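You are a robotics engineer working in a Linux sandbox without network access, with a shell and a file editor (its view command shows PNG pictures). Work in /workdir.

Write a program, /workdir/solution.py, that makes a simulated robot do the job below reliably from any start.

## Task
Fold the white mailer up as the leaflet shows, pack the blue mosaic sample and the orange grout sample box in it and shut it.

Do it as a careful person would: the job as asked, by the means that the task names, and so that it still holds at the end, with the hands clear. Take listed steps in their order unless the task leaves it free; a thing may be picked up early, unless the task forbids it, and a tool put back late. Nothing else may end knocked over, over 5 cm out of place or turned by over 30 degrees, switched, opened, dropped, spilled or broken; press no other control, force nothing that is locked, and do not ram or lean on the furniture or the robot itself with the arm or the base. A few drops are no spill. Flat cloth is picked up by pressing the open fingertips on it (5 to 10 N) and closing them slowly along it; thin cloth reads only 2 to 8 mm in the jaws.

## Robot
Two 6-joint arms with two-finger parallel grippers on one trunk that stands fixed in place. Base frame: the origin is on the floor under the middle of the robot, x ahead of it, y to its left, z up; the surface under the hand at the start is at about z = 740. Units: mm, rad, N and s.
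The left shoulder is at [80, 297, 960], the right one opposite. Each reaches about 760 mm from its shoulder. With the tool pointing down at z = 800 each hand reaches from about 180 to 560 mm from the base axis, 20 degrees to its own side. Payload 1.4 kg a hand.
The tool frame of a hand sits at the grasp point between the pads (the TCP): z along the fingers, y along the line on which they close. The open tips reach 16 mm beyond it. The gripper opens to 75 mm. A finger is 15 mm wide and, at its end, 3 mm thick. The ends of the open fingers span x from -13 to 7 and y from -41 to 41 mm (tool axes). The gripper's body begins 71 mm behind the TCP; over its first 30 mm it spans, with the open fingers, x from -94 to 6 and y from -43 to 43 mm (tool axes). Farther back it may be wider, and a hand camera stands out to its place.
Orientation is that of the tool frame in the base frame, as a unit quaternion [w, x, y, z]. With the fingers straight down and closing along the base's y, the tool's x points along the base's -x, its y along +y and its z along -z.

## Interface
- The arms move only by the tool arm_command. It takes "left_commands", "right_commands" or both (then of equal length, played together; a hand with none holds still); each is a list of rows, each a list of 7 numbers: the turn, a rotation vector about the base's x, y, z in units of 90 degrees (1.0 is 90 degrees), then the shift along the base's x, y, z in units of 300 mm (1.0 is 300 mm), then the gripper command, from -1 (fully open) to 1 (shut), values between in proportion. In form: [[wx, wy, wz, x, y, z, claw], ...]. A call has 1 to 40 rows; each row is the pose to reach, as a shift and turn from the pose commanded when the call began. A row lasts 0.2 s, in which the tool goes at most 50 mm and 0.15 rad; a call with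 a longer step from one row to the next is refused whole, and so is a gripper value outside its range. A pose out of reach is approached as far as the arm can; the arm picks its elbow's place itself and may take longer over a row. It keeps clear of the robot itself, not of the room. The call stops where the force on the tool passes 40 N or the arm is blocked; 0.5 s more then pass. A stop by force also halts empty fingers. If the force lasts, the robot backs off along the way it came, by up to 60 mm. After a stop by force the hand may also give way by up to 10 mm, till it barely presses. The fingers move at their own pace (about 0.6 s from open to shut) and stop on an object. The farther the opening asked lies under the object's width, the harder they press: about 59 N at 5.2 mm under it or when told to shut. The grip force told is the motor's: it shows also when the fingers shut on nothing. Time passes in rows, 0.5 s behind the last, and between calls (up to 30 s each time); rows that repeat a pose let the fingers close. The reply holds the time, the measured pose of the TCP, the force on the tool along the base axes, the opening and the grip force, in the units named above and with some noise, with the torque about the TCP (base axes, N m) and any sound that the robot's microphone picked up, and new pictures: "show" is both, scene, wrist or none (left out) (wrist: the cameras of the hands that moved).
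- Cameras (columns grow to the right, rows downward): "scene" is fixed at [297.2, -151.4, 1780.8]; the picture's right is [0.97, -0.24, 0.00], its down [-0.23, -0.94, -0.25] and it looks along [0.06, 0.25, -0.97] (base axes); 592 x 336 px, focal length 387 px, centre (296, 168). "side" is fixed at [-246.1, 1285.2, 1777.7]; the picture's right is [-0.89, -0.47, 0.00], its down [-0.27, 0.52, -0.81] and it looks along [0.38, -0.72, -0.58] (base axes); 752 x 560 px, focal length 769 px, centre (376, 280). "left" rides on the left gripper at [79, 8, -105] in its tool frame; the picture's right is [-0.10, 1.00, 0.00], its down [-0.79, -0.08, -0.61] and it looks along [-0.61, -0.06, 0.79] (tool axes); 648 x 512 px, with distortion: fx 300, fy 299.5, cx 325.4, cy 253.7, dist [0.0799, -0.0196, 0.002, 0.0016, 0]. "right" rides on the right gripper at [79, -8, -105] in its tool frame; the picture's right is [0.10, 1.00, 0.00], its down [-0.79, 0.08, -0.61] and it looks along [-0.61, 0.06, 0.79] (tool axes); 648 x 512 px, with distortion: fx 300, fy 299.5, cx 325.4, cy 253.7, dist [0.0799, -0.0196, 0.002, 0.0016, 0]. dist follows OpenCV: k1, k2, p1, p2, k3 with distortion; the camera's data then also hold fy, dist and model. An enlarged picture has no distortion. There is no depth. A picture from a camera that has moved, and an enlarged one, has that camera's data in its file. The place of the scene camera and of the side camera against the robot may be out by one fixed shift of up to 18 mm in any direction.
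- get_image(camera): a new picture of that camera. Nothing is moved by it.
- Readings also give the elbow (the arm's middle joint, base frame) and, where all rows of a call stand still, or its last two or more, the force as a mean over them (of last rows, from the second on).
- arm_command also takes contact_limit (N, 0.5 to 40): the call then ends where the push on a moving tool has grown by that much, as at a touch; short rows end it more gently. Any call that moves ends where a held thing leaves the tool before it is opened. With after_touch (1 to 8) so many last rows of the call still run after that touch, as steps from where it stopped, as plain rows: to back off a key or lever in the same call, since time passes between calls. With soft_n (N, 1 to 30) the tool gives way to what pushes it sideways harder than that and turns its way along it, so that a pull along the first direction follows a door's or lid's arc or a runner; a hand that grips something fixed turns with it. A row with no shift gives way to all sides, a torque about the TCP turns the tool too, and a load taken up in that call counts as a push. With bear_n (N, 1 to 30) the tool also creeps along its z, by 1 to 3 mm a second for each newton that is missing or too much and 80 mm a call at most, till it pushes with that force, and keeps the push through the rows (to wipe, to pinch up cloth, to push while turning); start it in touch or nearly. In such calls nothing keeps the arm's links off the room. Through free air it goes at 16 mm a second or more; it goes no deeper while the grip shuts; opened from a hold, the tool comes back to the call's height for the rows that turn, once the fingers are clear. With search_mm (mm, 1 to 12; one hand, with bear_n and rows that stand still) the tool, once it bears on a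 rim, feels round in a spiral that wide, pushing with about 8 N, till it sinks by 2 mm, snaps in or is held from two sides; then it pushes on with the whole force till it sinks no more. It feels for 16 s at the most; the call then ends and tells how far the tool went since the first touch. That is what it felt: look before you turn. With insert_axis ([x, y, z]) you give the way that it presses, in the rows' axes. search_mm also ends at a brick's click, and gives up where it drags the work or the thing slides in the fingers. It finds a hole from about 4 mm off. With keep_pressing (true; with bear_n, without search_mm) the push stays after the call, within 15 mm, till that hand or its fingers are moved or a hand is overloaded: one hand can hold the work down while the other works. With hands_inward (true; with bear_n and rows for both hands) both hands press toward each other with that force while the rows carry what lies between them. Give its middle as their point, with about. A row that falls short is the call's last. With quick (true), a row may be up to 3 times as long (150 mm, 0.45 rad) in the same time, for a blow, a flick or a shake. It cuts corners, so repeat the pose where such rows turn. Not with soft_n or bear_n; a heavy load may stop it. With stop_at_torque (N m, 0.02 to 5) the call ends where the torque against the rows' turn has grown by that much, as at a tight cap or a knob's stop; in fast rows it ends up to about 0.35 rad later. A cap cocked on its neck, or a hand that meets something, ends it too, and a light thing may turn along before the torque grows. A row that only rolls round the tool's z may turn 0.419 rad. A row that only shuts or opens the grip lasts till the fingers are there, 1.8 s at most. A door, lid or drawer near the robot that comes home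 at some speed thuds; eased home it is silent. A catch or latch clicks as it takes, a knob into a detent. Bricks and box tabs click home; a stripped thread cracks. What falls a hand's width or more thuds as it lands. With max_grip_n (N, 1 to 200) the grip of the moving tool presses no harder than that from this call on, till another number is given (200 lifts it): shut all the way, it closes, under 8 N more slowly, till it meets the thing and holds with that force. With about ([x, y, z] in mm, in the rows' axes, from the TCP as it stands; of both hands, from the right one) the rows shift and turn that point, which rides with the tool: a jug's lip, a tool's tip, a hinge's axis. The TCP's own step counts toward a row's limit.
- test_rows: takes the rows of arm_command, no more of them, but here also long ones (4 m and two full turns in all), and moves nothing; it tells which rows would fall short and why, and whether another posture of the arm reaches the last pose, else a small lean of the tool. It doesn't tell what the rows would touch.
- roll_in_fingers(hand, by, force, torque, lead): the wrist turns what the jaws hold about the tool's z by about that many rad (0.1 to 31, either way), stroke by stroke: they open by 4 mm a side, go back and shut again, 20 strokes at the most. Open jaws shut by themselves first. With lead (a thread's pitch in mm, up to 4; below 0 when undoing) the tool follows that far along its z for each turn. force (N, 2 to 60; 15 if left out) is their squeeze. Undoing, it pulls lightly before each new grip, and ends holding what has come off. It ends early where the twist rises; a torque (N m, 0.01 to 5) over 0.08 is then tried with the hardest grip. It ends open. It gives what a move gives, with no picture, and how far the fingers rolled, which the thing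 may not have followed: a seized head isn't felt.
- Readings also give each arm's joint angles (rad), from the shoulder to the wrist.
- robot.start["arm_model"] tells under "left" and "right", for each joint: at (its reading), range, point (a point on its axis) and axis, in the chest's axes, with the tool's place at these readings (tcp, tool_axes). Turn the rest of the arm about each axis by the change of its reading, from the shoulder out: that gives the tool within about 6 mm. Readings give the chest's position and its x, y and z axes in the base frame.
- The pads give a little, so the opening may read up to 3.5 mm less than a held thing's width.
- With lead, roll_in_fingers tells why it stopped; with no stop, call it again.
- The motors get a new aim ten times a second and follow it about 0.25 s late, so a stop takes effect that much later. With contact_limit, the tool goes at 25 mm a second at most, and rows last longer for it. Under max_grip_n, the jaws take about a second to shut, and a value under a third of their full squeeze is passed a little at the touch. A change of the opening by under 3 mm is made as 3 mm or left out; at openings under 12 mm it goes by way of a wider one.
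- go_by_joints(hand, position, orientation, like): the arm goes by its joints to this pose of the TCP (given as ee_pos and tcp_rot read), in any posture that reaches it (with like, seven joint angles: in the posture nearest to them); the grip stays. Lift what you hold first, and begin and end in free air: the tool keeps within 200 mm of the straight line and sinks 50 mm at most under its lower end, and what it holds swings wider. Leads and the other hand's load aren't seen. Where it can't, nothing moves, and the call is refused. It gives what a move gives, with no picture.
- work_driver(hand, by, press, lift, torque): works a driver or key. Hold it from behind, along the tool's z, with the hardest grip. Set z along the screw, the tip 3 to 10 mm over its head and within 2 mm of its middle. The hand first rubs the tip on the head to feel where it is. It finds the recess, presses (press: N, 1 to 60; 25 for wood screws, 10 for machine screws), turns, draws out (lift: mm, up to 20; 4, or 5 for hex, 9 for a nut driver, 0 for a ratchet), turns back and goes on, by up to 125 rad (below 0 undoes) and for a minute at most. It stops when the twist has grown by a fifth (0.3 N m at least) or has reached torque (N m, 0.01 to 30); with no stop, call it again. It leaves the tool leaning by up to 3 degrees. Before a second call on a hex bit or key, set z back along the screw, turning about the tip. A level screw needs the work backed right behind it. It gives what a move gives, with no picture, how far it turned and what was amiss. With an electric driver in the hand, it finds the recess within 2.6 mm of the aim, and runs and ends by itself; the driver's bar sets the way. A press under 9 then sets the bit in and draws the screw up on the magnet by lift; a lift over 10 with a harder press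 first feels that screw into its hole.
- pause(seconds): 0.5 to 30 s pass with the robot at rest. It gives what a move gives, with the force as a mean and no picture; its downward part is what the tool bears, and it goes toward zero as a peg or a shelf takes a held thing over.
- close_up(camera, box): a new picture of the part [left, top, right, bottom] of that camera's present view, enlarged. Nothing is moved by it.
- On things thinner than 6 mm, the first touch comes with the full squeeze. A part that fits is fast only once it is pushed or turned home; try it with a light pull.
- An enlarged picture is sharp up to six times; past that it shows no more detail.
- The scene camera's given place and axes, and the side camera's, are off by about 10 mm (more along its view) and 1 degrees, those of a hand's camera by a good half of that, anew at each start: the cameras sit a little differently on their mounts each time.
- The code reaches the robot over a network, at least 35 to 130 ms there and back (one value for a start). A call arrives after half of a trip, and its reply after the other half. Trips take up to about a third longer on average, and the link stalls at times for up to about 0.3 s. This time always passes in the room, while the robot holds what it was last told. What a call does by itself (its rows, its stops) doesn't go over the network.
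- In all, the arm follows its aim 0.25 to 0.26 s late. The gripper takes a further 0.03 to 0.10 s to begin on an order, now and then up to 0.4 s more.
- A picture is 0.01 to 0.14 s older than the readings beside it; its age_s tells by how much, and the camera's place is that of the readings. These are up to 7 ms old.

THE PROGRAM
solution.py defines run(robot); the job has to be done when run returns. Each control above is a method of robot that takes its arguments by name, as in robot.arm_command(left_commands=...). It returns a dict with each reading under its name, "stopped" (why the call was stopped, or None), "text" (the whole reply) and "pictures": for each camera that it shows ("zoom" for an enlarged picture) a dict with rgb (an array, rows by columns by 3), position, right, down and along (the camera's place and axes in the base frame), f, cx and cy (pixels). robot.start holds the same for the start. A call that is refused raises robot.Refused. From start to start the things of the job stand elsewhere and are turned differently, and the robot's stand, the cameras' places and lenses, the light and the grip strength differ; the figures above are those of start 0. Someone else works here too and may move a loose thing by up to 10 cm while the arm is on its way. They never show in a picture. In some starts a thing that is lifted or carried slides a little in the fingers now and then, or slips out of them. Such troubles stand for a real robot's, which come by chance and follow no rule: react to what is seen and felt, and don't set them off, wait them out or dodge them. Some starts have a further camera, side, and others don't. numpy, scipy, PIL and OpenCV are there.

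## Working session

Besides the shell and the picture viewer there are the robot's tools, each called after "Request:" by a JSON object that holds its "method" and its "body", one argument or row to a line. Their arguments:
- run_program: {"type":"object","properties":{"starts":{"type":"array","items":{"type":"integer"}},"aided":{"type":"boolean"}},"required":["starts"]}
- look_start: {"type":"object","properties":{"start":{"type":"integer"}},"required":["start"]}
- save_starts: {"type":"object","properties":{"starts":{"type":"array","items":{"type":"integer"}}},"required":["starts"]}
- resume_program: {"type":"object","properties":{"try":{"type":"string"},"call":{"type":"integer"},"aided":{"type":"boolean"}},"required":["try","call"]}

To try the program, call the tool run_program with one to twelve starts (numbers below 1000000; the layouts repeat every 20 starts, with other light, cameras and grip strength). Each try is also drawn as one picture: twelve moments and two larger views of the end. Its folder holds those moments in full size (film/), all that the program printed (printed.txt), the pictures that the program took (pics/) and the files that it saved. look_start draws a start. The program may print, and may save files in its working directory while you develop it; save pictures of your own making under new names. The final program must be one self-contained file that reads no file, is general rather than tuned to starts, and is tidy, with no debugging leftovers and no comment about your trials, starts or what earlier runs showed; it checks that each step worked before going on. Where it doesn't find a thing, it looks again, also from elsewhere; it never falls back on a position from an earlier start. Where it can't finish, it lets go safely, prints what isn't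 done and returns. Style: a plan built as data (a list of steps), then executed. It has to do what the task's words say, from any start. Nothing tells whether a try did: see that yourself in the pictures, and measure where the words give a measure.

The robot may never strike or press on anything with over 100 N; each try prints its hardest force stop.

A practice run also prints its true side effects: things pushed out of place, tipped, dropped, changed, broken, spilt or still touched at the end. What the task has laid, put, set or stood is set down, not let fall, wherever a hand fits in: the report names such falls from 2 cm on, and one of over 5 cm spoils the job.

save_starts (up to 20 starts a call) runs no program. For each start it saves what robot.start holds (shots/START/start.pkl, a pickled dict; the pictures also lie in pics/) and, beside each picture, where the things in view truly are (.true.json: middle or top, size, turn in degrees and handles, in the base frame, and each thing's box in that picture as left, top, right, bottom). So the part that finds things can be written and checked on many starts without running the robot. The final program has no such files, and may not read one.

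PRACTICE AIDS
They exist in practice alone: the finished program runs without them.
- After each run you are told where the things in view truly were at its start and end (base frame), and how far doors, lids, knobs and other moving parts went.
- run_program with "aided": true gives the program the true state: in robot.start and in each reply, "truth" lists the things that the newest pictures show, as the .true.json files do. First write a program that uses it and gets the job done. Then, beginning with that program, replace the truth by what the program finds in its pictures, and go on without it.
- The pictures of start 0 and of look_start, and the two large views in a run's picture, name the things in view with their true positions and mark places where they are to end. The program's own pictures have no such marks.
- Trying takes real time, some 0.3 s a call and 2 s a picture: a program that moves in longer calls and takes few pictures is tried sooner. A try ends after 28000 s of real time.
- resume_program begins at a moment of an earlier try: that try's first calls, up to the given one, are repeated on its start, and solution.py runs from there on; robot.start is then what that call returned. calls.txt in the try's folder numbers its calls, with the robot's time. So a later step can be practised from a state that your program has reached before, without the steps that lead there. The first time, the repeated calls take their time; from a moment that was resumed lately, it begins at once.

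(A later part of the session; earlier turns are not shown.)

```bash
cd /workdir/dev; mkdir -p bak18; cp core.py vis.py rig.py calib.py box.py see.py job.py eyes.py folds.py close.py plan.py head.py bak18/; ./final.sh; grep -n 'bench.note\|bench.truth\|#dev\|peek\|looked\|spotted\|truth\|open(' /workdir/solution.py; wc /workdir/solution.py; python3 -m pyflakes /workdir/solution.py 2>&1 | head; grep -n '#dev' core.py vis.py rig.py calib.py box.py see.py job.py eyes.py folds.py close.py plan.py; cat plan.py
```

```text
  2306  15423 115152 /workdir/solution.py
python3.13: No module named pyflakes
rig.py:228:            self.peek("track %s" % np.round(extra[:3], 1), side)  #dev
calib.py:112:        rig.hands[s].misfit = np.sqrt(np.mean(misfit(np.r_[x[k * n:k * n + n], x[-3:]], s)[n:] ** 2))  #dev
job.py:70:        self.chosen = best  #dev
eyes.py:77:        self.looked(views, state_of(known.but(expect)), moved, expect, fit)  #dev
eyes.py:103:            self.spotted(name, views, target, fit)  #dev
eyes.py:114:        self.spotted(name, [view], prior, fit)  #dev
eyes.py:184:            bench.shot(side, shot)  #dev
folds.py:43:    bench.note("squeeze", side)  #dev
folds.py:46:    bench.note("rolled", side)  #dev
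folds.py:86:    bench.note("edge grip", side)  #dev
folds.py:98:    bench.note("raised", side)  #dev
folds.py:138:    bench.note("wing grip", side)  #dev
folds.py:166:    bench.truth("held", ["scene"])  #dev
folds.py:168:    bench.note("back", side); bench.truth("", ["scene"])  #dev
folds.py:188:    bench.note("face grip", side)  #dev
folds.py:198:    bench.note("taken %.0f shift %.1f" % (now, shift), side)  #dev
folds.py:218:        bench.note("pinned", side)  #dev
folds.py:271:    bench.truth("ear", ["scene"])  #dev
folds.py:291:    bench.note("stood", side); bench.truth("stood", ["scene"])  #dev
folds.py:343:    bench.truth("under", ["scene"])  #dev
folds.py:358:        bench.note("clamp %d" % force, side); bench.truth("", ["scene"])  #dev
folds.py:376:        bench.note("press %d" % how[0], side); bench.truth("", ["scene"])  #dev
folds.py:384:        bench.note("over", side)  #dev
folds.py:386:        bench.note("palm", side); bench.truth("", ["scene"])  #dev
folds.py:418:    bench.note("holds", side); bench.truth("holds", ["scene"])  #dev
close.py:51:    bench.note("board %.1f" % state[3], side)  #dev
close.py:56:    bench.note("sample grip", side)  #dev
close.py:81:    bench.note("set down", side)  #dev
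close.py:123:    bench.note("over the box %s" % vars(grasp), side); bench.truth("over", ["scene"])  #dev
close.py:144:    bench.note("pin", side)  #dev
close.py:180:    bench.note("wing", side); bench.truth("wing", ["scene"])  #dev
close.py:211:    bench.note("flap grip", side)  #dev
close.py:235:    bench.note("flap", side); bench.truth("flap", ["scene"])  #dev
close.py:308:    bench.note("lid pressed", side)  #dev


# ---------------------------------------------------------------- the plan

# hold: the hand that steadies the mailer during the step, and how it takes hold again should it have lost it.
Step = namedtuple("Step", "text hand action args hold", defaults=((), None))
BY_FRONT, BY_SIDE, BY_PIN = ("right", take_wall), ("left", take_side), ("left", pin_wall)
BLUE, ORANGE = SAMPLES

# Places are (x, y, heading) of the mailer's floor, chosen so that the hands reach what comes next.
PLAN = [
    Step("find the flat mailer", "left", calibrate),
    Step("find the samples", "right", find_samples),
    Step("lift a back ear", "left", pinch_ear, ("back",)),
    Step("raise the back wall", "left", raise_wall, ("back", 56, (459, 256, -13))),
    Step("crease the back wall", "right", bend_back_wall),
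    Step("lift a front ear", "left", pinch_ear, ("front",)),
    Step("raise the front wall", "left", raise_wall, ("front", 42, (400, 235, 10))),
    Step("hold the front wall upright", "right", take_wall, ((400, 225, 0),)),
    Step("fold the left back ear in", "left", fold_ear, ("back",), BY_FRONT),
    Step("fold the left front ear in", "left", fold_ear, ("front",), BY_FRONT),
    Step("stand the back wall upright", "left", stand_back_wall, (), BY_FRONT),
    Step("fold and lock the left side", "left", fold_side, (), BY_FRONT),
    Step("hold the left side", "left", hold_side),
    Step("turn the right ears to the right hand", "left", slide, ((395, 255, -2),), BY_SIDE),
    Step("fold the right back ear in", "right", fold_ear, ("back",), BY_SIDE),
    Step("fold the right front ear in", "right", fold_ear, ("front",), BY_SIDE),
    Step("turn the right side to the right hand", "left", slide, ((400, 235, 17),), BY_SIDE),
    Step("fold and lock the right side", "right", fold_side, (), BY_SIDE),
    Step("let go of the right side", "right", release),
    Step("slide the mailer to the samples", "left", slide, ((376, 98, 14),), BY_SIDE),
    Step("let go of the left side", "left", release),
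    Step("pack the " + BLUE, "right", pack, (BLUE,)),
    Step("pack the " + ORANGE, "right", pack, (ORANGE,)),
    Step("hold the left side", "left", take_side),
    Step("bring the tuck flap within reach", "left", slide, ((400, 215, 10),), BY_SIDE),
    Step("lean the left hand clear of the flap", "left", lean_back, (), BY_SIDE),
    Step("fold the tuck flap", "right", fold_flap, (), BY_SIDE),
    Step("bring the wings within reach", "left", slide, ((374, 100, 5),), BY_SIDE),
    Step("steady the lid from the right", "right", take_flap, (), BY_SIDE),
    Step("let go of the left side", "left", release),
    Step("fold the left wing", "left", fold_wing, (), ("right", take_flap)),
    Step("steady the lid from the left", "left", take_flap),
    Step("fold the right wing", "right", fold_wing, (), ("left", take_flap)),
    Step("let go of the lid", "left", leave_flap),
    Step("hold the mailer down", "left", pin_wall),
    Step("lead the wings in", "right", tip_lid, (), BY_PIN),
    Step("tuck the flap in and shut the lid", "right", shut_lid, (), BY_PIN),
]
ATTEMPTS = 6


def recover(bench, step):
    """After a trouble: frees the working hand, unless it still carries something, lays a held mailer flat and looks how things stand."""
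    hand = bench.hands[step.hand]
    if hand.gap > 1 and not hand.is_free() and (bench.load or step.hold and step.hold[0] == step.hand):
        bench.anchor(step.hand)
    else:
        bench.withdraw(step.hand)
    if bench.held and bench.hands[bench.held[0]].gap > 1:
        bench.go(bench.held[0], bench.holding(bench.feel(), PIN), step=8, turn=3)
    if bench.corrections:
        bench.look(moved=10)


def prepare(bench, step):
    """Sees that the mailer is held as the step needs it and that an idle hand is out of the way."""
    if step.hold:
        side, take = step.hold
        if bench.hands[side].is_free() or (bench.hands[side].gap < 1 and take is not pin_wall):
            for each in SHOULDER:
                bench.withdraw(each)
            bench.look(moved=10)
            take(bench, side)
    if bench.hands[OTHER[step.hand]].is_free():
        bench.park(OTHER[step.hand])


def perform(bench, step):
    """Tries a step a few times; returns whether it worked."""
    for bench.attempt in range(ATTEMPTS):
        try:
            if bench.attempt:
                recover(bench, step)
            prepare(bench, step)
            step.action(bench, step.hand, *step.args)
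            return True
        except Trouble as trouble:
            print("%s: %s" % (step.text, trouble))
    return False


def run(robot):
    bench, left = Bench(robot), list(PLAN)
    try:
        while left and perform(bench, left[0]):
            del left[0]
    finally:
        for side in sorted(SHOULDER, key=lambda side: not bench.hands[side].is_free()):
            with suppress(Trouble):
                bench.withdraw(side)
        print("Not done: " + "; ".join(step.text for step in left) if left else "The mailer is folded, packed and shut.")
```

```bash
cd /workdir/dev; cat dev3.py
```

```text
import pickle, base64, zlib, builtins, traceback, time
np.set_printoptions(precision=1,suppress=True,linewidth=190)
def print(*a,**k):
    with open('out.txt','a') as f: builtins.print(*a,file=f)
KEYS={'front wall':'front','back wall':'back','lid':'lid','tuck flap':'flap','lid flap':'flap','flap':'flap'}
for _s in('left','right'): KEYS.update({_s+' front ear':_s+' front ear',_s+' back ear':_s+' back ear',_s+' outer wall':_s+' outer',_s+' wall top':_s+' top',_s+' inner wall':_s+' inner',_s+' lid wing':_s+' wing'})
def abbr(k): return ''.join(w[0] for w in k.split()).upper()+('l' if k=='flap' else '')
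def jpg(pic): return {**pic,'rgb':cv2.imencode('.png',pic['rgb'])[1]}
class Dev(Bench):
    n=0; verbose=False; bias=None; k=0
    def call(s,name,**a):
        r=Rig.call(s,name,**a); s.n+=1; s.now=r.get('t') or getattr(s,'now',0)
        if name in('arm_command','pause'):
            s.T={}
            odd=[l[:150] for l in r['text'].split('\n') if l and not l.startswith(('left_','right_','t:','chest','left joints','right joints','stops so far'))]
            if odd: print('TEXT',s.n,odd)
        s.T={**getattr(s,'T',{}),**{t['name']:t for t in r.get('truth',[])}}
        return r
    def send(s,aims,*a,**k):
        Bench.send(s,aims,*a,**k)
        if s.k in TRACE:
            for side in aims: s.note('trace lag %s'%np.round((s.hands[side].aim-s.hands[side].q)*1000).astype(int).tolist(),side)
            if s.verbose: s.truth('',['scene'])
    def go(s,side,*stops,**k):
        if not(CHUNK and s.k in TRACE and len(stops)>6): return Bench.go(s,side,*stops,**k)
        for i in range(0,len(stops),CHUNK): Bench.go(s,side,*stops[i:i+CHUNK],**{**k,'rest':0}); s.truth('',['scene'])
    def choose(s,side,*a,**k):
        o=Bench.choose(s,side,*a,**k); print('   choose',side,'%.0f'%s.chosen[0],s.chosen[1:]); return o
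    def note(s,tag,side):
        x=s.hands[side]; p,R=x.pose(); B=rz(s.mailer.place[2])
        print(s.n,'  ',tag,side[0],'tip',B.T@(p-s.mailer.at(0,0,0)),'err',B.T@(p-x.goal[0]),'rot',np.degrees(B.T@rotvec(R@x.goal[1].T)),'F',B.T@x.felt(),'rd',B.T@x.force,'gap',x.gap,'grip',x.grip)
    def peek(s,tag,side):
        if s.verbose and s.k not in TRACE: s.note(tag,side); s.truth('',['scene'])
    def true(s):
        T=getattr(s,'T',{}); ang={KEYS.get(n[13:],n):t['now'] for n,t in T.items() if 'now' in t and n[13:] in KEYS}; m=T.get('white mailer')
        if not m: return None,ang
        place=vec(*m['centre'][:2],m['yaw']+90)
        if s.bias is None and s.corrections: s.bias=s.mailer.place-place; s.pivot=place[:2].copy(); print('BIAS',s.bias)
        if s.bias is None: return place,ang
        return vec(*s.toframe(vec(*place[:2],0))[:2],place[2]+s.bias[2]),ang
    def toframe(s,p):
        o=vec(*s.pivot,0); return o+vec(*s.bias[:2],0)+rz(s.bias[2])@(vec(*p)-o)
    def truth(s,tag='',cams=None):
        if 'MOCK' in globals() or 'truth' not in s.reply and 'truth' not in s.robot.start: return
        s.fixed_view('scene',s.mailer.at(30,0,70),430); place,ang=s.true(); m=s.T.get('white mailer')
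        was=getattr(s,'was',{}); print(s.n,'   T',tag,'' if place is None else (place-s.mailer.place,m['tilt']),' '.join('%s=%.1f'%(abbr(k),v) for k,v in sorted(ang.items()) if abs(v-was.get(k,0))>1.5)); s.was={**was,**ang}
    def looked(s,views,prior,moved,expect,fit):
        place,ang=s.true(); m=mailer_of(fit.state); was=getattr(s,'was',{})
        print(s.n,'t=%.0f look'%s.now,len(views),'%d/%d'%(fit.found.sum(),fit.sought.sum()),m.place,'err',None if place is None else m.place-place,'dbt %.1f'%fit.doubt[:2].max(),
              ' '.join('%s=%.0f(%s)'%(abbr(k),m.angles[k],'%.0f'%ang[k] if k in ang else '?')+('~%.0f'%fit.doubt[slot(k)] if k in expect else '') for k in NAMES[1:] if k in expect or abs(m.angles[k]-ang.get(k,m.angles[k]))>3.5 or abs(m.angles[k]-prior[slot(k)])>5))
        s.was={**was,**ang}; s.dump('look',views,prior=prior,moved=moved,expect=dict(expect),state=fit.state,true=(place,ang))
    def dump(s,tag,views,**d):
        pickle.dump(dict(views=[(jpg(v.pic),v.eye,v.axes,np.column_stack([v.centres+v.eye,v.radii]),v.doubt) for v in views],mailer=state_of(s.mailer),**d),open('%s_%03d.pkl'%(tag,s.n),'wb'))
    def spotted(s,name,views,prior,fit):
        t=s.T.get(name); e=None
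        if t and s.bias is not None: p=s.toframe(t['centre']); e=vec(*(fit.state[:2]-p[:2]),(fit.state[2]-t['yaw']-s.bias[2]+90)%180-90,fit.state[3]-p[2]+SAMPLES[name].size[2]/2)
        print(s.n,'   spot',name[:4],'%d/%d'%(fit.found.sum(),fit.sought.sum()),fit.state,'err',e,t and t['tilt']); s.dump('spot',views,name=name,prior=prior,state=fit.state,err=e)
    def shot(s,side,shot):
        if not shot: print(s.n,'no shot',side)
    def save(s):
        d={k:v for k,v in s.__dict__.items() if k not in('robot','reply','hands','T','mailer','cameras')}; blank=lambda p:{**p,'rgb':p['rgb'].shape}
        d['load']=s.load and (s.load[0],vars(s.load[1]))
        d['hands']={h:{**x.__dict__,'pic':blank(x.pic)} for h,x in s.hands.items()}; d['mailer']=state_of(s.mailer); d['cameras']={k:blank(v) for k,v in s.cameras.items()}
        pickle.dump(d,open('state_%02d.pkl'%s.k,'wb'))
def restore(robot,d):
    g=Dev.__new__(Dev); g.locked={'floor'}; g.__dict__.update(d); g.robot=robot; g.reply=robot.start; g.mailer=mailer_of(d['mailer']); full=lambda p:{**p,'rgb':np.zeros(p['rgb'],np.uint8)}
    if g.load: x=Grasp(0,0); vars(x).update(g.load[1]); g.load=g.load[0],x
    g.cameras={k:full(v) for k,v in d['cameras'].items()}; g.hands={}
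    for h,v in d['hands'].items():
        x=Hand.__new__(Hand); x.__dict__.update(v); x.pic=full(x.pic); g.hands[h]=x
    return g
UNTIL=99; VERBOSE=TRACE=(); CHUNK=0
def run(robot):
    if 'STATE' in globals():
        g=restore(robot,pickle.loads(zlib.decompress(base64.b64decode(STATE))))
        if 'MOCK' not in globals():
            was={h:x.q for h,x in g.hands.items()}; g.wait(0.5)
            off=max(np.abs(x.q-was[h]).max() for h,x in g.hands.items()); print('resume off %.3f'%off); assert off<0.04
    else: g=Dev(robot)
    try:
        while g.k<min(len(PLAN),UNTIL):
            g.save(); print('STEP',g.k,PLAN[g.k].text,'call',g.n); g.verbose=g.k in VERBOSE
            if not perform(g,PLAN[g.k]): print('FAILED',g.k); break
            if g.k==0 and 'MOCK' not in globals(): print('misfit',*['%.2f'%x.misfit for x in g.hands.values()],{k:(v[0],np.degrees(rotvec(v[1]))) for k,v in g.corrections.items()},'leaflet %.0f'%g.leaflet)
            g.k+=1
        if g.k==UNTIL: g.save()
        if g.k<UNTIL:
            for side in sorted(SHOULDER,key=lambda side: not g.hands[side].is_free()): g.withdraw(side)
            g.truth('end'); print('END',g.k,'t=%.0f'%g.now,'cpu %.0f'%time.process_time())
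    except Exception as e: print(traceback.format_exc()[-700:])
```

Request:
{"method": "run_program", "body": {
  "starts": [100,101,102,103,104,105,106,107,108,109,112,118]
}}

```text
start 100: the program ran to its end; ended at 1022 s after 696 calls; force stops 0; side effects: none; picture: runs/090_start100/film.png
truly, at the start (base frame, mm): white mailer middle [315.0, 242.0, 741.0], turned -88.0 degrees; blue mosaic sample middle [332.0, -121.0, 760.0], turned -90.0 degrees; white mailer inside top [319.0, 242.0, 743.0], turned -88.0 degrees; orange grout sample box middle [422.0, -124.0, 761.0], turned -95.0 degrees; white mailer left outer wall middle [311.0, 377.0, 741.0], turned to 0.0 degrees (shut 90.0, open 0.0); white mailer back wall middle [411.0, 244.0, 741.0], turned to -0.0 degrees (shut 90.0, open 0.0); white mailer left back ear middle [405.0, 373.0, 741.0], turned to 0.0 degrees (shut 90.0, open 0.0); white mailer left wall top middle [310.0, 411.0, 741.0], turned to 0.0 degrees (shut 90.0, open 0.0); white mailer front wall middle [220.0, 239.0, 741.0], turned to 0.0 degrees (shut 90.0, open 0.0); blue work shorts middle [414.0, -318.0, 772.0], its own corners (two of the hem, then the upper outer ends) [[454.0, -270.0, 741.0], [344.0, -290.0, 741.0], [327.0, -267.0, 766.0], [457.0, -227.0, 745.0]], the middle of its top edge [329.0, -310.0, 785.0], 20% lying open; white mailer left front ear middle [217.0, 367.0, 741.0], turned to -0.0 degrees (shut 90.0, open 0.0); white mailer left inner wall middle [309.0, 446.0, 741.0], turned to 0.0 degrees (shut 90.0, open 0.0); white mailer left lid wing middle [502.0, 363.0, 741.0], turned to 0.0 degrees (shut 90.0, open 0.0); white mailer lid middle [504.0, 247.0, 741.0], turned to 0.0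 degrees (shut 90.0, open 0.0); white mailer right outer wall middle [319.0, 107.0, 741.0], turned to 0.0 degrees (shut 90.0, open 0.0); white mailer right back ear middle [413.0, 116.0, 741.0], turned to 0.0 degrees (shut 90.0, open 0.0)
truly, at the end (base frame, mm): white mailer middle [376.0, 98.0, 741.0], turned -86.0 degrees; blue mosaic sample middle [376.0, 132.0, 751.0], turned -176.0 degrees; white mailer inside top [380.0, 98.0, 743.0], turned -86.0 degrees; orange grout sample box middle [380.0, 63.0, 752.0], turned -176.0 degrees; blue work shorts middle [414.0, -318.0, 772.0], its own corners (two of the hem, then the upper outer ends) [[454.0, -270.0, 741.0], [344.0, -290.0, 741.0], [327.0, -267.0, 766.0], [457.0, -227.0, 745.0]], the middle of its top edge [329.0, -310.0, 785.0], 20% lying open; white mailer left wall top middle [369.0, 198.0, 805.0], turned to 86.4 degrees (shut 90.0, open 0.0)
truly, parts that move: white mailer left outer wall turns from 90 (shut) to 0 (open) degrees: 0 at the start, -2.1 to 90.5 on the way, 89.6 at the end; white mailer back wall turns from 90 (shut) to 0 (open) degrees: -0 at the start, -0.2 to 147.4 on the way, 91.1 at the end; white mailer left back ear turns from 90 (shut) to 0 (open) degrees: 0 at the start, -27.8 to 155.8 on the way, 89.6 at the end; white mailer left wall top turns from 90 (shut) to 0 (open) degrees: 0 at the start, 0 to 98.9 on the way, 86.4 at the end; white mailer front wall turns from 90 (shut) to 0 (open) degrees: 0 at the start, -0.2 to 89.8 on the way, 89.3 at the end; white mailer left front ear turns from 90 (shut) to 0 (open) degrees: -0 at the start, -0 to 155.1 on the way, 89.6 at the end; white mailer left inner wall turns from 90 (shut) to 0 (open) degrees: 0 at the start, 0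 to 111.5 on the way, 93 at the end; white mailer left lid wing turns from 90 (shut) to 0 (open) degrees: 0 at the start, 0 to 159.5 on the way, 93.6 at the end
tuck the flap in and shut the lid: the lid does not stay shut
The mailer is folded, packed and shut.

start 101: the program ran to its end; ended at 913 s after 638 calls; force stops 0; side effects: none; picture: runs/090_start101/film.png
truly, at the start (base frame, mm): white mailer middle [276.0, 66.0, 741.0], turned -107.0 degrees; blue mosaic sample middle [261.0, -256.0, 760.0], turned -86.0 degrees; white mailer inside top [280.0, 65.0, 743.0], turned -107.0 degrees; orange grout sample box middle [351.0, -252.0, 761.0], turned -91.0 degrees; sample board middle [306.0, -254.0, 746.0], turned -88.0 degrees; white mailer back wall middle [368.0, 38.0, 741.0], turned to -0.0 degrees (shut 90.0, open 0.0); white mailer front wall middle [185.0, 94.0, 741.0], turned to 0.0 degrees (shut 90.0, open 0.0); white mailer right outer wall middle [237.0, -63.0, 741.0], turned to 0.0 degrees (shut 90.0, open 0.0); white mailer right back ear middle [329.0, -85.0, 741.0], turned to 0.0 degrees (shut 90.0, open 0.0); white mailer right front ear middle [149.0, -29.0, 741.0], turned to -0.0 degrees (shut 90.0, open 0.0); white mailer left outer wall middle [316.0, 195.0, 741.0], turned to 0.0 degrees (shut 90.0, open 0.0); white mailer right wall top middle [227.0, -96.0, 741.0], turned to 0.0 degrees (shut 90.0, open 0.0); white mailer left back ear middle [404.0, 161.0, 741.0], turned to 0.0 degrees (shut 90.0, open 0.0); white mailer left front ear middle [224.0, 217.0, 741.0], turned to -0.0 degrees (shut 90.0, open 0.0); white mailer right inner wall middle [217.0, -129.0, 741.0], turned to 0.0 degrees (shut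 90.0, open 0.0); white mailer lid middle [458.0, 10.0, 741.0], turned to 0.0 degrees (shut 90.0, open 0.0)
truly, at the end (base frame, mm): white mailer middle [384.0, 89.0, 741.0], turned -86.0 degrees; blue mosaic sample middle [384.0, 124.0, 751.0], turned -175.0 degrees; white mailer inside top [388.0, 89.0, 743.0], turned -86.0 degrees; orange grout sample box middle [389.0, 55.0, 752.0], turned -176.0 degrees; blue work shorts middle [414.0, -468.0, 772.0], its own corners (two of the hem, then the upper outer ends) [[454.0, -420.0, 741.0], [344.0, -440.0, 741.0], [327.0, -417.0, 766.0], [457.0, -377.0, 745.0]], the middle of its top edge [329.0, -460.0, 785.0], 20% lying open; sample board middle [306.0, -254.0, 746.0], turned -88.0 degrees; white mailer left wall top middle [378.0, 189.0, 805.0], turned to 87.1 degrees (shut 90.0, open 0.0)
truly, parts that move: white mailer back wall turns from 90 (shut) to 0 (open) degrees: -0 at the start, -0 to 148.1 on the way, 91.2 at the end; white mailer front wall turns from 90 (shut) to 0 (open) degrees: 0 at the start, -0.2 to 89.5 on the way, 89.2 at the end; white mailer right outer wall turns from 90 (shut) to 0 (open) degrees: 0 at the start, -0.1 to 90.4 on the way, 89.6 at the end; white mailer right back ear turns from 90 (shut) to 0 (open) degrees: 0 at the start, -30.5 to 158.9 on the way, 89.6 at the end; white mailer right front ear turns from 90 (shut) to 0 (open) degrees: -0 at the start, -0 to 154.4 on the way, 89.6 at the end; white mailer left outer wall turns from 90 (shut) to 0 (open) degrees: 0 at the start, -1 to 90.4 on the way, 89.6 at the end; white mailer right wall top turns from 90 (shut) to 0 (open) degrees: 0 at the start, 0 to 99.3 on the way, 88.6 at the end; white mailer left back ear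 turns from 90 (shut) to 0 (open) degrees: 0 at the start, -30.6 to 150.9 on the way, 89.6 at the end
The mailer is folded, packed and shut.

start 102: the program ran to its end; ended at 888 s after 630 calls; force stops 0; side effects: none; picture: runs/090_start102/film.png
truly, at the start (base frame, mm): white mailer middle [301.0, 284.0, 741.0], turned -82.0 degrees; blue mosaic sample middle [230.0, -182.0, 760.0], turned -85.0 degrees; white mailer inside top [305.0, 285.0, 743.0], turned -82.0 degrees; orange grout sample box middle [319.0, -177.0, 761.0], turned -90.0 degrees; sample board middle [274.0, -180.0, 746.0], turned -87.0 degrees; white mailer right inner wall middle [331.0, 82.0, 741.0], turned to 0.0 degrees (shut 90.0, open 0.0); white mailer back wall middle [396.0, 298.0, 741.0], turned to -0.0 degrees (shut 90.0, open 0.0); white mailer front wall middle [207.0, 270.0, 741.0], turned to 0.0 degrees (shut 90.0, open 0.0); white mailer right wall top middle [326.0, 116.0, 741.0], turned to 0.0 degrees (shut 90.0, open 0.0); white mailer left outer wall middle [281.0, 418.0, 741.0], turned to 0.0 degrees (shut 90.0, open 0.0); white mailer right outer wall middle [321.0, 151.0, 741.0], turned to 0.0 degrees (shut 90.0, open 0.0); white mailer right front ear middle [226.0, 143.0, 741.0], turned to -0.0 degrees (shut 90.0, open 0.0); white mailer left back ear middle [375.0, 425.0, 741.0], turned to 0.0 degrees (shut 90.0, open 0.0); white mailer left front ear middle [189.0, 398.0, 741.0], turned to -0.0 degrees (shut 90.0, open 0.0); white mailer right back ear middle [413.0, 171.0, 741.0], turned to 0.0 degrees (shut 90.0, open 0.0); white mailer left wall top middle [276.0, 452.0, 741.0], turned to 0.0 degrees (shut 90.0, open 0.0)
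truly, at the end (base frame, mm): white mailer middle [357.0, 95.0, 741.0], turned -86.0 degrees; blue mosaic sample middle [357.0, 131.0, 751.0], turned -179.0 degrees; white mailer inside top [361.0, 96.0, 743.0], turned -86.0 degrees; orange grout sample box middle [363.0, 61.0, 752.0], turned -176.0 degrees; blue work shorts middle [364.0, -368.0, 772.0], its own corners (two of the hem, then the upper outer ends) [[404.0, -320.0, 741.0], [294.0, -340.0, 741.0], [277.0, -317.0, 766.0], [407.0, -277.0, 745.0]], the middle of its top edge [279.0, -360.0, 785.0], 20% lying open
truly, parts that move: white mailer right inner wall turns from 90 (shut) to 0 (open) degrees: 0 at the start, 0 to 108.3 on the way, 89.2 at the end; white mailer back wall turns from 90 (shut) to 0 (open) degrees: -0 at the start, -0 to 147.9 on the way, 91.1 at the end; white mailer front wall turns from 90 (shut) to 0 (open) degrees: 0 at the start, -0.4 to 89.5 on the way, 89.3 at the end; white mailer right wall top turns from 90 (shut) to 0 (open) degrees: 0 at the start, 0 to 99.4 on the way, 90.1 at the end; white mailer left outer wall turns from 90 (shut) to 0 (open) degrees: 0 at the start, -1.5 to 90.6 on the way, 89.6 at the end; white mailer right outer wall turns from 90 (shut) to 0 (open) degrees: 0 at the start, 0 to 90.4 on the way, 89.6 at the end; white mailer right front ear turns from 90 (shut) to 0 (open) degrees: -0 at the start, -0 to 155.5 on the way, 89.6 at the end; white mailer left back ear turns from 90 (shut) to 0 (open) degrees: 0 at the start, -29.6 to 155.8 on the way, 89.6 at the end
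The mailer is folded, packed and shut.

start 103: the program ran to its end; ended at 967 s after 680 calls; force stops 0; side effects: none; picture: runs/090_start103/film.png
truly, at the start (base frame, mm): white mailer middle [397.0, 145.0, 741.0], turned -91.0 degrees; blue mosaic sample middle [439.0, -185.0, 760.0], turned -83.0 degrees; white mailer inside top [401.0, 144.0, 743.0], turned -91.0 degrees; orange grout sample box middle [528.0, -177.0, 761.0], turned -88.0 degrees; white mailer left outer wall middle [400.0, 279.0, 741.0], turned to 0.0 degrees (shut 90.0, open 0.0); white mailer left front ear middle [305.0, 275.0, 741.0], turned to -0.0 degrees (shut 90.0, open 0.0); white mailer front wall middle [302.0, 146.0, 741.0], turned to 0.0 degrees (shut 90.0, open 0.0); white mailer left wall top middle [401.0, 314.0, 741.0], turned to 0.0 degrees (shut 90.0, open 0.0); white mailer right inner wall middle [393.0, -60.0, 741.0], turned to 0.0 degrees (shut 90.0, open 0.0); sample board middle [483.0, -181.0, 746.0], turned -85.0 degrees; white mailer left inner wall middle [401.0, 349.0, 741.0], turned to 0.0 degrees (shut 90.0, open 0.0); white mailer left back ear middle [494.0, 271.0, 741.0], turned to 0.0 degrees (shut 90.0, open 0.0); white mailer right wall top middle [393.0, -25.0, 741.0], turned to 0.0 degrees (shut 90.0, open 0.0); white mailer back wall middle [493.0, 143.0, 741.0], turned to -0.0 degrees (shut 90.0, open 0.0); white mailer right outer wall middle [394.0, 10.0, 741.0], turned to 0.0 degrees (shut 90.0, open 0.0); white mailer right front ear middle [300.0, 18.0, 741.0], turned to -0.0 degrees (shut 90.0, open 0.0)
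truly, at the end (base frame, mm): white mailer middle [371.0, 98.0, 741.0], turned -86.0 degrees; blue mosaic sample middle [369.0, 134.0, 751.0], turned -176.0 degrees; white mailer inside top [375.0, 99.0, 743.0], turned -86.0 degrees; orange grout sample box middle [374.0, 63.0, 752.0], turned -176.0 degrees; white mailer left wall top middle [364.0, 198.0, 805.0], turned to 85.7 degrees (shut 90.0, open 0.0)
truly, parts that move: white mailer left outer wall turns from 90 (shut) to 0 (open) degrees: 0 at the start, -1.2 to 90.5 on the way, 89.6 at the end; white mailer left front ear turns from 90 (shut) to 0 (open) degrees: -0 at the start, -0 to 155.8 on the way, 89.6 at the end; white mailer front wall turns from 90 (shut) to 0 (open) degrees: 0 at the start, 0 to 89.7 on the way, 89.3 at the end; white mailer left wall top turns from 90 (shut) to 0 (open) degrees: 0 at the start, 0 to 96.5 on the way, 85.7 at the end; white mailer right inner wall turns from 90 (shut) to 0 (open) degrees: 0 at the start, 0 to 107.4 on the way, 89.4 at the end; white mailer left inner wall turns from 90 (shut) to 0 (open) degrees: 0 at the start, 0 to 110.2 on the way, 93.6 at the end; white mailer left back ear turns from 90 (shut) to 0 (open) degrees: 0 at the start, -30.8 to 154 on the way, 89.6 at the end; white mailer right wall top turns from 90 (shut) to 0 (open) degrees: 0 at the start, 0 to 99.3 on the way, 89.9 at the end
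raise the front wall: the front wall did not come up
The mailer is folded, packed and shut.

start 104: the program ran to its end; ended at 920 s after 654 calls; force stops 0; side effects: none; picture: runs/090_start104/film.png
truly, at the start (base frame, mm): white mailer middle [266.0, 249.0, 741.0], turned -121.0 degrees; blue mosaic sample middle [247.0, -142.0, 760.0], turned -82.0 degrees; white mailer inside top [270.0, 247.0, 743.0], turned -121.0 degrees; orange grout sample box middle [336.0, -133.0, 761.0], turned -87.0 degrees; white mailer left outer wall middle [337.0, 364.0, 741.0], turned to 0.0 degrees (shut 90.0, open 0.0); white mailer left wall top middle [355.0, 394.0, 741.0], turned to 0.0 degrees (shut 90.0, open 0.0); white mailer left inner wall middle [373.0, 423.0, 741.0], turned to 0.0 degrees (shut 90.0, open 0.0); white mailer left back ear middle [414.0, 309.0, 741.0], turned to 0.0 degrees (shut 90.0, open 0.0); sample board middle [291.0, -138.0, 746.0], turned -84.0 degrees; white mailer left front ear middle [253.0, 408.0, 741.0], turned to -0.0 degrees (shut 90.0, open 0.0); white mailer right back ear middle [279.0, 90.0, 741.0], turned to 0.0 degrees (shut 90.0, open 0.0); white mailer right lid wing middle [369.0, 51.0, 741.0], turned to 0.0 degrees (shut 90.0, open 0.0); white mailer back wall middle [348.0, 199.0, 741.0], turned to -0.0 degrees (shut 90.0, open 0.0); white mailer right inner wall middle [160.0, 75.0, 741.0], turned to 0.0 degrees (shut 90.0, open 0.0); white mailer right wall top middle [177.0, 104.0, 741.0], turned to 0.0 degrees (shut 90.0, open 0.0); white mailer front wall middle [185.0, 298.0, 741.0], turned to 0.0 degrees (shut 90.0, open 0.0)
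truly, at the end (base frame, mm): white mailer middle [371.0, 96.0, 741.0], turned -87.0 degrees; blue mosaic sample middle [375.0, 133.0, 751.0], turned -177.0 degrees; white mailer inside top [375.0, 96.0, 743.0], turned -87.0 degrees; orange grout sample box middle [379.0, 63.0, 752.0], turned -176.0 degrees; blue work shorts middle [364.0, -318.0, 772.0], its own corners (two of the hem, then the upper outer ends) [[404.0, -270.0, 741.0], [294.0, -290.0, 741.0], [277.0, -267.0, 766.0], [407.0, -227.0, 745.0]], the middle of its top edge [279.0, -310.0, 785.0], 20% lying open
truly, parts that move: white mailer left outer wall turns from 90 (shut) to 0 (open) degrees: 0 at the start, -1.2 to 91.3 on the way, 89.6 at the end; white mailer left wall top turns from 90 (shut) to 0 (open) degrees: 0 at the start, 0 to 91.4 on the way, 86.6 at the end; white mailer left inner wall turns from 90 (shut) to 0 (open) degrees: 0 at the start, 0 to 111.7 on the way, 92.7 at the end; white mailer left back ear turns from 90 (shut) to 0 (open) degrees: 0 at the start, -30.1 to 155.1 on the way, 89.6 at the end; white mailer left front ear turns from 90 (shut) to 0 (open) degrees: -0 at the start, -0.1 to 158.8 on the way, 89.7 at the end; white mailer right back ear turns from 90 (shut) to 0 (open) degrees: 0 at the start, -30.1 to 159 on the way, 89.6 at the end; white mailer right lid wing turns from 90 (shut) to 0 (open) degrees: 0 at the start, -1.6 to 160.9 on the way, 93.5 at the end; white mailer back wall turns from 90 (shut) to 0 (open) degrees: -0 at the start, -0.1 to 148 on the way, 91.1 at the end
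The mailer is folded, packed and shut.

start 105: the program ran to its end; ended at 971 s after 650 calls; force stops 0; side effects: none; picture: runs/090_start105/film.png
truly, at the start (base frame, mm): white mailer middle [371.0, 194.0, 741.0], turned -67.0 degrees; blue mosaic sample middle [399.0, -114.0, 760.0], turned -97.0 degrees; white mailer inside top [375.0, 195.0, 743.0], turned -67.0 degrees; orange grout sample box middle [487.0, -128.0, 761.0], turned -102.0 degrees; white mailer left outer wall middle [318.0, 318.0, 741.0], turned to 0.0 degrees (shut 90.0, open 0.0); white mailer left front ear middle [234.0, 276.0, 741.0], turned to -0.0 degrees (shut 90.0, open 0.0); white mailer front wall middle [283.0, 157.0, 741.0], turned to 0.0 degrees (shut 90.0, open 0.0); white mailer left wall top middle [305.0, 350.0, 741.0], turned to 0.0 degrees (shut 90.0, open 0.0); white mailer left inner wall middle [292.0, 382.0, 741.0], turned to 0.0 degrees (shut 90.0, open 0.0); blue work shorts middle [464.0, -318.0, 772.0], its own corners (two of the hem, then the upper outer ends) [[504.0, -270.0, 741.0], [394.0, -290.0, 741.0], [377.0, -267.0, 766.0], [507.0, -227.0, 745.0]], the middle of its top edge [379.0, -310.0, 785.0], 20% lying open; white mailer left back ear middle [408.0, 349.0, 741.0], turned to 0.0 degrees (shut 90.0, open 0.0); white mailer back wall middle [459.0, 231.0, 741.0], turned to -0.0 degrees (shut 90.0, open 0.0); white mailer right outer wall middle [423.0, 69.0, 741.0], turned to 0.0 degrees (shut 90.0, open 0.0); white mailer right front ear middle [334.0, 39.0, 741.0], turned to -0.0 degrees (shut 90.0, open 0.0); white mailer left lid wing middle [502.0, 374.0, 741.0], turned to 0.0 degrees (shut 90.0, open 0.0);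 white mailer lid middle [545.0, 267.0, 741.0], turned to 0.0 degrees (shut 90.0, open 0.0)
truly, at the end (base frame, mm): white mailer middle [382.0, 85.0, 741.0], turned -88.0 degrees; blue mosaic sample middle [383.0, 119.0, 751.0], turned -178.0 degrees; white mailer inside top [386.0, 85.0, 743.0], turned -88.0 degrees; orange grout sample box middle [386.0, 52.0, 752.0], turned -178.0 degrees; blue work shorts middle [464.0, -318.0, 772.0], its own corners (two of the hem, then the upper outer ends) [[504.0, -270.0, 741.0], [394.0, -290.0, 741.0], [377.0, -267.0, 765.0], [507.0, -227.0, 745.0]], the middle of its top edge [379.0, -310.0, 785.0], 20% lying open
truly, parts that move: white mailer left outer wall turns from 90 (shut) to 0 (open) degrees: 0 at the start, -1 to 90.5 on the way, 89.6 at the end; white mailer left front ear turns from 90 (shut) to 0 (open) degrees: -0 at the start, -0 to 155 on the way, 89.6 at the end; white mailer front wall turns from 90 (shut) to 0 (open) degrees: 0 at the start, -0.1 to 89.8 on the way, 89.2 at the end; white mailer left wall top turns from 90 (shut) to 0 (open) degrees: 0 at the start, 0 to 98.9 on the way, 86.6 at the end; white mailer left inner wall turns from 90 (shut) to 0 (open) degrees: 0 at the start, 0 to 111.4 on the way, 92.8 at the end; white mailer left back ear turns from 90 (shut) to 0 (open) degrees: 0 at the start, -30.3 to 156.6 on the way, 89.6 at the end; white mailer back wall turns from 90 (shut) to 0 (open) degrees: -0 at the start, -0.2 to 148.1 on the way, 91.1 at the end; white mailer right outer wall turns from 90 (shut) to 0 (open) degrees: 0 at the start, 0 to 90.4 on the way, 89.6 at the end
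The mailer is folded, packed and shut.

start 106: the program ran to its end; ended at 986 s after 661 calls; force stops 0; side effects: none; picture: runs/090_start106/film.png
truly, at the start (base frame, mm): white mailer middle [389.0, 150.0, 741.0], turned -96.0 degrees; blue mosaic sample middle [403.0, -182.0, 760.0], turned -83.0 degrees; white mailer inside top [393.0, 149.0, 743.0], turned -96.0 degrees; orange grout sample box middle [493.0, -174.0, 761.0], turned -88.0 degrees; white mailer front wall middle [294.0, 160.0, 741.0], turned to 0.0 degrees (shut 90.0, open 0.0); white mailer right front ear middle [281.0, 32.0, 741.0], turned to -0.0 degrees (shut 90.0, open 0.0); white mailer right outer wall middle [374.0, 16.0, 741.0], turned to 0.0 degrees (shut 90.0, open 0.0); white mailer left front ear middle [309.0, 288.0, 741.0], turned to -0.0 degrees (shut 90.0, open 0.0); white mailer right wall top middle [371.0, -19.0, 741.0], turned to 0.0 degrees (shut 90.0, open 0.0); white mailer back wall middle [484.0, 139.0, 741.0], turned to -0.0 degrees (shut 90.0, open 0.0); white mailer left outer wall middle [404.0, 284.0, 741.0], turned to 0.0 degrees (shut 90.0, open 0.0); white mailer right inner wall middle [367.0, -53.0, 741.0], turned to 0.0 degrees (shut 90.0, open 0.0); white mailer right back ear middle [469.0, 12.0, 741.0], turned to 0.0 degrees (shut 90.0, open 0.0); white mailer left wall top middle [408.0, 319.0, 741.0], turned to 0.0 degrees (shut 90.0, open 0.0); blue work shorts middle [514.0, -368.0, 772.0], its own corners (two of the hem, then the upper outer ends) [[554.0, -320.0, 741.0], [444.0, -340.0, 741.0], [427.0, -317.0, 766.0], [557.0, -277.0, 745.0]], the middle of its top edge [429.0, -360.0, 785.0], 20% lying open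; white mailer left back ear middle [497.0, 267.0, 741.0], turned to 0.0 degrees (shut 90.0, open 0.0)
truly, at the end (base frame, mm): white mailer middle [364.0, 96.0, 741.0], turned -84.0 degrees; blue mosaic sample middle [365.0, 130.0, 751.0], turned -173.0 degrees; white mailer inside top [368.0, 96.0, 743.0], turned -84.0 degrees; orange grout sample box middle [368.0, 60.0, 752.0], turned -174.0 degrees; blue work shorts middle [514.0, -368.0, 772.0], its own corners (two of the hem, then the upper outer ends) [[554.0, -320.0, 741.0], [444.0, -340.0, 741.0], [427.0, -317.0, 766.0], [557.0, -277.0, 745.0]], the middle of its top edge [429.0, -360.0, 785.0], 20% lying open
truly, parts that move: white mailer front wall turns from 90 (shut) to 0 (open) degrees: 0 at the start, -0.2 to 89.5 on the way, 89.4 at the end; white mailer right front ear turns from 90 (shut) to 0 (open) degrees: -0 at the start, -0 to 153.9 on the way, 89.6 at the end; white mailer right outer wall turns from 90 (shut) to 0 (open) degrees: 0 at the start, 0 to 90.4 on the way, 89.6 at the end; white mailer left front ear turns from 90 (shut) to 0 (open) degrees: -0 at the start, -0 to 155.3 on the way, 89.6 at the end; white mailer right wall top turns from 90 (shut) to 0 (open) degrees: 0 at the start, 0 to 99.4 on the way, 89.5 at the end; white mailer back wall turns from 90 (shut) to 0 (open) degrees: -0 at the start, -0 to 147.6 on the way, 91 at the end; white mailer left outer wall turns from 90 (shut) to 0 (open) degrees: 0 at the start, -2.4 to 90.5 on the way, 89.6 at the end; white mailer right inner wall turns from 90 (shut) to 0 (open) degrees: 0 at the start, 0 to 109.6 on the way, 89.9 at the end
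pack the orange grout sample box: the orange grout sample box is not where it was
The mailer is folded, packed and shut.

start 107: the program ran to its end; ended at 884 s after 621 calls; force stops 0; side effects: none; picture: runs/090_start107/film.png
truly, at the start (base frame, mm): white mailer middle [251.0, 242.0, 741.0], turned -83.0 degrees; blue mosaic sample middle [348.0, -136.0, 760.0], turned -85.0 degrees; white mailer inside top [255.0, 242.0, 743.0], turned -83.0 degrees; orange grout sample box middle [438.0, -131.0, 761.0], turned -90.0 degrees; white mailer back wall middle [346.0, 253.0, 741.0], turned to -0.0 degrees (shut 90.0, open 0.0); white mailer right inner wall middle [275.0, 39.0, 741.0], turned to 0.0 degrees (shut 90.0, open 0.0); white mailer left back ear middle [329.0, 380.0, 741.0], turned to 0.0 degrees (shut 90.0, open 0.0); white mailer right wall top middle [271.0, 73.0, 741.0], turned to 0.0 degrees (shut 90.0, open 0.0); white mailer lid middle [439.0, 264.0, 741.0], turned to -0.0 degrees (shut 90.0, open 0.0); white mailer left lid wing middle [427.0, 379.0, 741.0], turned to 0.0 degrees (shut 90.0, open 0.0); white mailer right outer wall middle [267.0, 108.0, 741.0], turned to 0.0 degrees (shut 90.0, open 0.0); white mailer left outer wall middle [235.0, 376.0, 741.0], turned to 0.0 degrees (shut 90.0, open 0.0); white mailer left wall top middle [231.0, 410.0, 741.0], turned to 0.0 degrees (shut 90.0, open 0.0); sample board middle [393.0, -133.0, 746.0], turned -87.0 degrees; white mailer right front ear middle [172.0, 103.0, 741.0], turned to 0.0 degrees (shut 90.0, open 0.0); white mailer right back ear middle [359.0, 125.0, 741.0], turned to 0.0 degrees (shut 90.0, open 0.0)
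truly, at the end (base frame, mm): white mailer middle [381.0, 96.0, 741.0], turned -86.0 degrees; blue mosaic sample middle [381.0, 132.0, 751.0], turned -176.0 degrees; white mailer inside top [385.0, 96.0, 743.0], turned -86.0 degrees; orange grout sample box middle [385.0, 64.0, 752.0], turned -175.0 degrees; blue work shorts middle [414.0, -318.0, 772.0], its own corners (two of the hem, then the upper outer ends) [[454.0, -270.0, 741.0], [344.0, -290.0, 741.0], [327.0, -267.0, 765.0], [457.0, -227.0, 745.0]], the middle of its top edge [329.0, -310.0, 785.0], 20% lying open; white mailer left wall top middle [374.0, 196.0, 805.0], turned to 87.4 degrees (shut 90.0, open 0.0)
truly, parts that move: white mailer back wall turns from 90 (shut) to 0 (open) degrees: -0 at the start, -0.1 to 148.2 on the way, 91.1 at the end; white mailer right inner wall turns from 90 (shut) to 0 (open) degrees: 0 at the start, 0 to 107.6 on the way, 89.2 at the end; white mailer left back ear turns from 90 (shut) to 0 (open) degrees: 0 at the start, -30.7 to 156.4 on the way, 89.6 at the end; white mailer right wall top turns from 90 (shut) to 0 (open) degrees: 0 at the start, 0 to 99.3 on the way, 90.2 at the end; white mailer lid turns from 90 (shut) to 0 (open) degrees: -0 at the start, -12 to 91 on the way, 90.8 at the end; white mailer left lid wing turns from 90 (shut) to 0 (open) degrees: 0 at the start, 0 to 165.9 on the way, 97.3 at the end; white mailer right outer wall turns from 90 (shut) to 0 (open) degrees: 0 at the start, 0 to 90.5 on the way, 89.6 at the end; white mailer left outer wall turns from 90 (shut) to 0 (open) degrees: 0 at the start, -1.4 to 90.5 on the way, 89.6 at the end
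The mailer is folded, packed and shut.

start 108: the program ran to its end; ended at 1025 s after 694 calls; force stops 0; side effects: none; picture: runs/090_start108/film.png
truly, at the start (base frame, mm): white mailer middle [324.0, 68.0, 741.0], turned -110.0 degrees; blue mosaic sample middle [354.0, -271.0, 760.0], turned -98.0 degrees; white mailer inside top [328.0, 66.0, 743.0], turned -110.0 degrees; orange grout sample box middle [442.0, -286.0, 761.0], turned -103.0 degrees; white mailer front wall middle [235.0, 99.0, 741.0], turned to 0.0 degrees (shut 90.0, open 0.0); white mailer right front ear middle [192.0, -22.0, 741.0], turned to -0.0 degrees (shut 90.0, open 0.0); white mailer left front ear middle [279.0, 220.0, 741.0], turned to -0.0 degrees (shut 90.0, open 0.0); white mailer right outer wall middle [279.0, -60.0, 741.0], turned to 0.0 degrees (shut 90.0, open 0.0); white mailer left outer wall middle [370.0, 195.0, 741.0], turned to 0.0 degrees (shut 90.0, open 0.0); white mailer back wall middle [414.0, 35.0, 741.0], turned to -0.0 degrees (shut 90.0, open 0.0); white mailer right wall top middle [267.0, -92.0, 741.0], turned to 0.0 degrees (shut 90.0, open 0.0); white mailer left wall top middle [381.0, 228.0, 741.0], turned to 0.0 degrees (shut 90.0, open 0.0); blue work shorts middle [464.0, -468.0, 772.0], its own corners (two of the hem, then the upper outer ends) [[504.0, -420.0, 741.0], [394.0, -440.0, 741.0], [377.0, -417.0, 766.0], [507.0, -377.0, 745.0]], the middle of its top edge [379.0, -460.0, 785.0], 20% lying open; white mailer right back ear middle [370.0, -85.0, 741.0], turned to 0.0 degrees (shut 90.0, open 0.0); white mailer left back ear middle [456.0, 157.0, 741.0], turned to 0.0 degrees (shut 90.0, open 0.0);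 white mailer right inner wall middle [256.0, -125.0, 741.0], turned to 0.0 degrees (shut 90.0, open 0.0)
truly, at the end (base frame, mm): white mailer middle [379.0, 99.0, 741.0], turned -86.0 degrees; blue mosaic sample middle [377.0, 136.0, 751.0], turned -175.0 degrees; white mailer inside top [383.0, 99.0, 743.0], turned -86.0 degrees; orange grout sample box middle [384.0, 64.0, 752.0], turned -176.0 degrees; blue work shorts middle [464.0, -468.0, 772.0], its own corners (two of the hem, then the upper outer ends) [[504.0, -420.0, 741.0], [394.0, -440.0, 741.0], [377.0, -417.0, 766.0], [507.0, -377.0, 745.0]], the middle of its top edge [379.0, -460.0, 785.0], 20% lying open; white mailer left wall top middle [373.0, 199.0, 805.0], turned to 86.2 degrees (shut 90.0, open 0.0); sample board middle [398.0, -279.0, 746.0], turned -100.0 degrees
truly, parts that move: white mailer front wall turns from 90 (shut) to 0 (open) degrees: 0 at the start, 0 to 89.5 on the way, 89.3 at the end; white mailer right front ear turns from 90 (shut) to 0 (open) degrees: -0 at the start, -0 to 153 on the way, 89.6 at the end; white mailer left front ear turns from 90 (shut) to 0 (open) degrees: -0 at the start, -0 to 156.2 on the way, 89.6 at the end; white mailer right outer wall turns from 90 (shut) to 0 (open) degrees: 0 at the start, 0 to 90.4 on the way, 89.6 at the end; white mailer left outer wall turns from 90 (shut) to 0 (open) degrees: 0 at the start, -1 to 90.5 on the way, 89.6 at the end; white mailer back wall turns from 90 (shut) to 0 (open) degrees: -0 at the start, -0 to 148.2 on the way, 91.1 at the end; white mailer right wall top turns from 90 (shut) to 0 (open) degrees: 0 at the start, 0 to 99.5 on the way, 90.7 at the end; white mailer left wall top turns from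 90 (shut) to 0 (open) degrees: 0 at the start, 0 to 97.4 on the way, 86.2 at the end
fold the right front ear in: the right front ear does not stay in
fold the right front ear in: the right front ear does not stay in
fold the right front ear in: the right front ear does not stay in
The mailer is folded, packed and shut.

start 109: the program ran to its end; ended at 960 s after 626 calls; force stops 0; side effects: none; picture: runs/090_start109/film.png
truly, at the start (base frame, mm): white mailer middle [342.0, 97.0, 741.0], turned -71.0 degrees; blue mosaic sample middle [369.0, -217.0, 760.0], turned -94.0 degrees; white mailer inside top [346.0, 99.0, 743.0], turned -71.0 degrees; orange grout sample box middle [459.0, -226.0, 761.0], turned -99.0 degrees; white mailer front wall middle [251.0, 67.0, 741.0], turned to 0.0 degrees (shut 90.0, open 0.0); white mailer back wall middle [432.0, 128.0, 741.0], turned to -0.0 degrees (shut 90.0, open 0.0); white mailer right outer wall middle [385.0, -31.0, 741.0], turned to 0.0 degrees (shut 90.0, open 0.0); white mailer right front ear middle [293.0, -55.0, 741.0], turned to -0.0 degrees (shut 90.0, open 0.0); white mailer left outer wall middle [299.0, 225.0, 741.0], turned to 0.0 degrees (shut 90.0, open 0.0); white mailer left front ear middle [212.0, 189.0, 741.0], turned to -0.0 degrees (shut 90.0, open 0.0); white mailer right wall top middle [396.0, -64.0, 741.0], turned to 0.0 degrees (shut 90.0, open 0.0); white mailer right back ear middle [472.0, 5.0, 741.0], turned to 0.0 degrees (shut 90.0, open 0.0); white mailer left back ear middle [390.0, 249.0, 741.0], turned to 0.0 degrees (shut 90.0, open 0.0); white mailer left wall top middle [288.0, 258.0, 741.0], turned to 0.0 degrees (shut 90.0, open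 0.0); white mailer right inner wall middle [407.0, -96.0, 741.0], turned to 0.0 degrees (shut 90.0, open 0.0); white mailer lid middle [521.0, 158.0, 741.0], turned to 0.0 degrees (shut 90.0, open 0.0)
truly, at the end (base frame, mm): white mailer middle [383.0, 95.0, 741.0], turned -85.0 degrees; blue mosaic sample middle [382.0, 133.0, 751.0], turned -176.0 degrees; white mailer inside top [387.0, 96.0, 743.0], turned -85.0 degrees; orange grout sample box middle [388.0, 62.0, 752.0], turned -174.0 degrees; blue work shorts middle [464.0, -418.0, 772.0], its own corners (two of the hem, then the upper outer ends) [[504.0, -370.0, 741.0], [394.0, -390.0, 741.0], [377.0, -367.0, 766.0], [507.0, -327.0, 745.0]], the middle of its top edge [379.0, -410.0, 785.0], 20% lying open; white mailer left wall top middle [374.0, 195.0, 805.0], turned to 86.6 degrees (shut 90.0, open 0.0)
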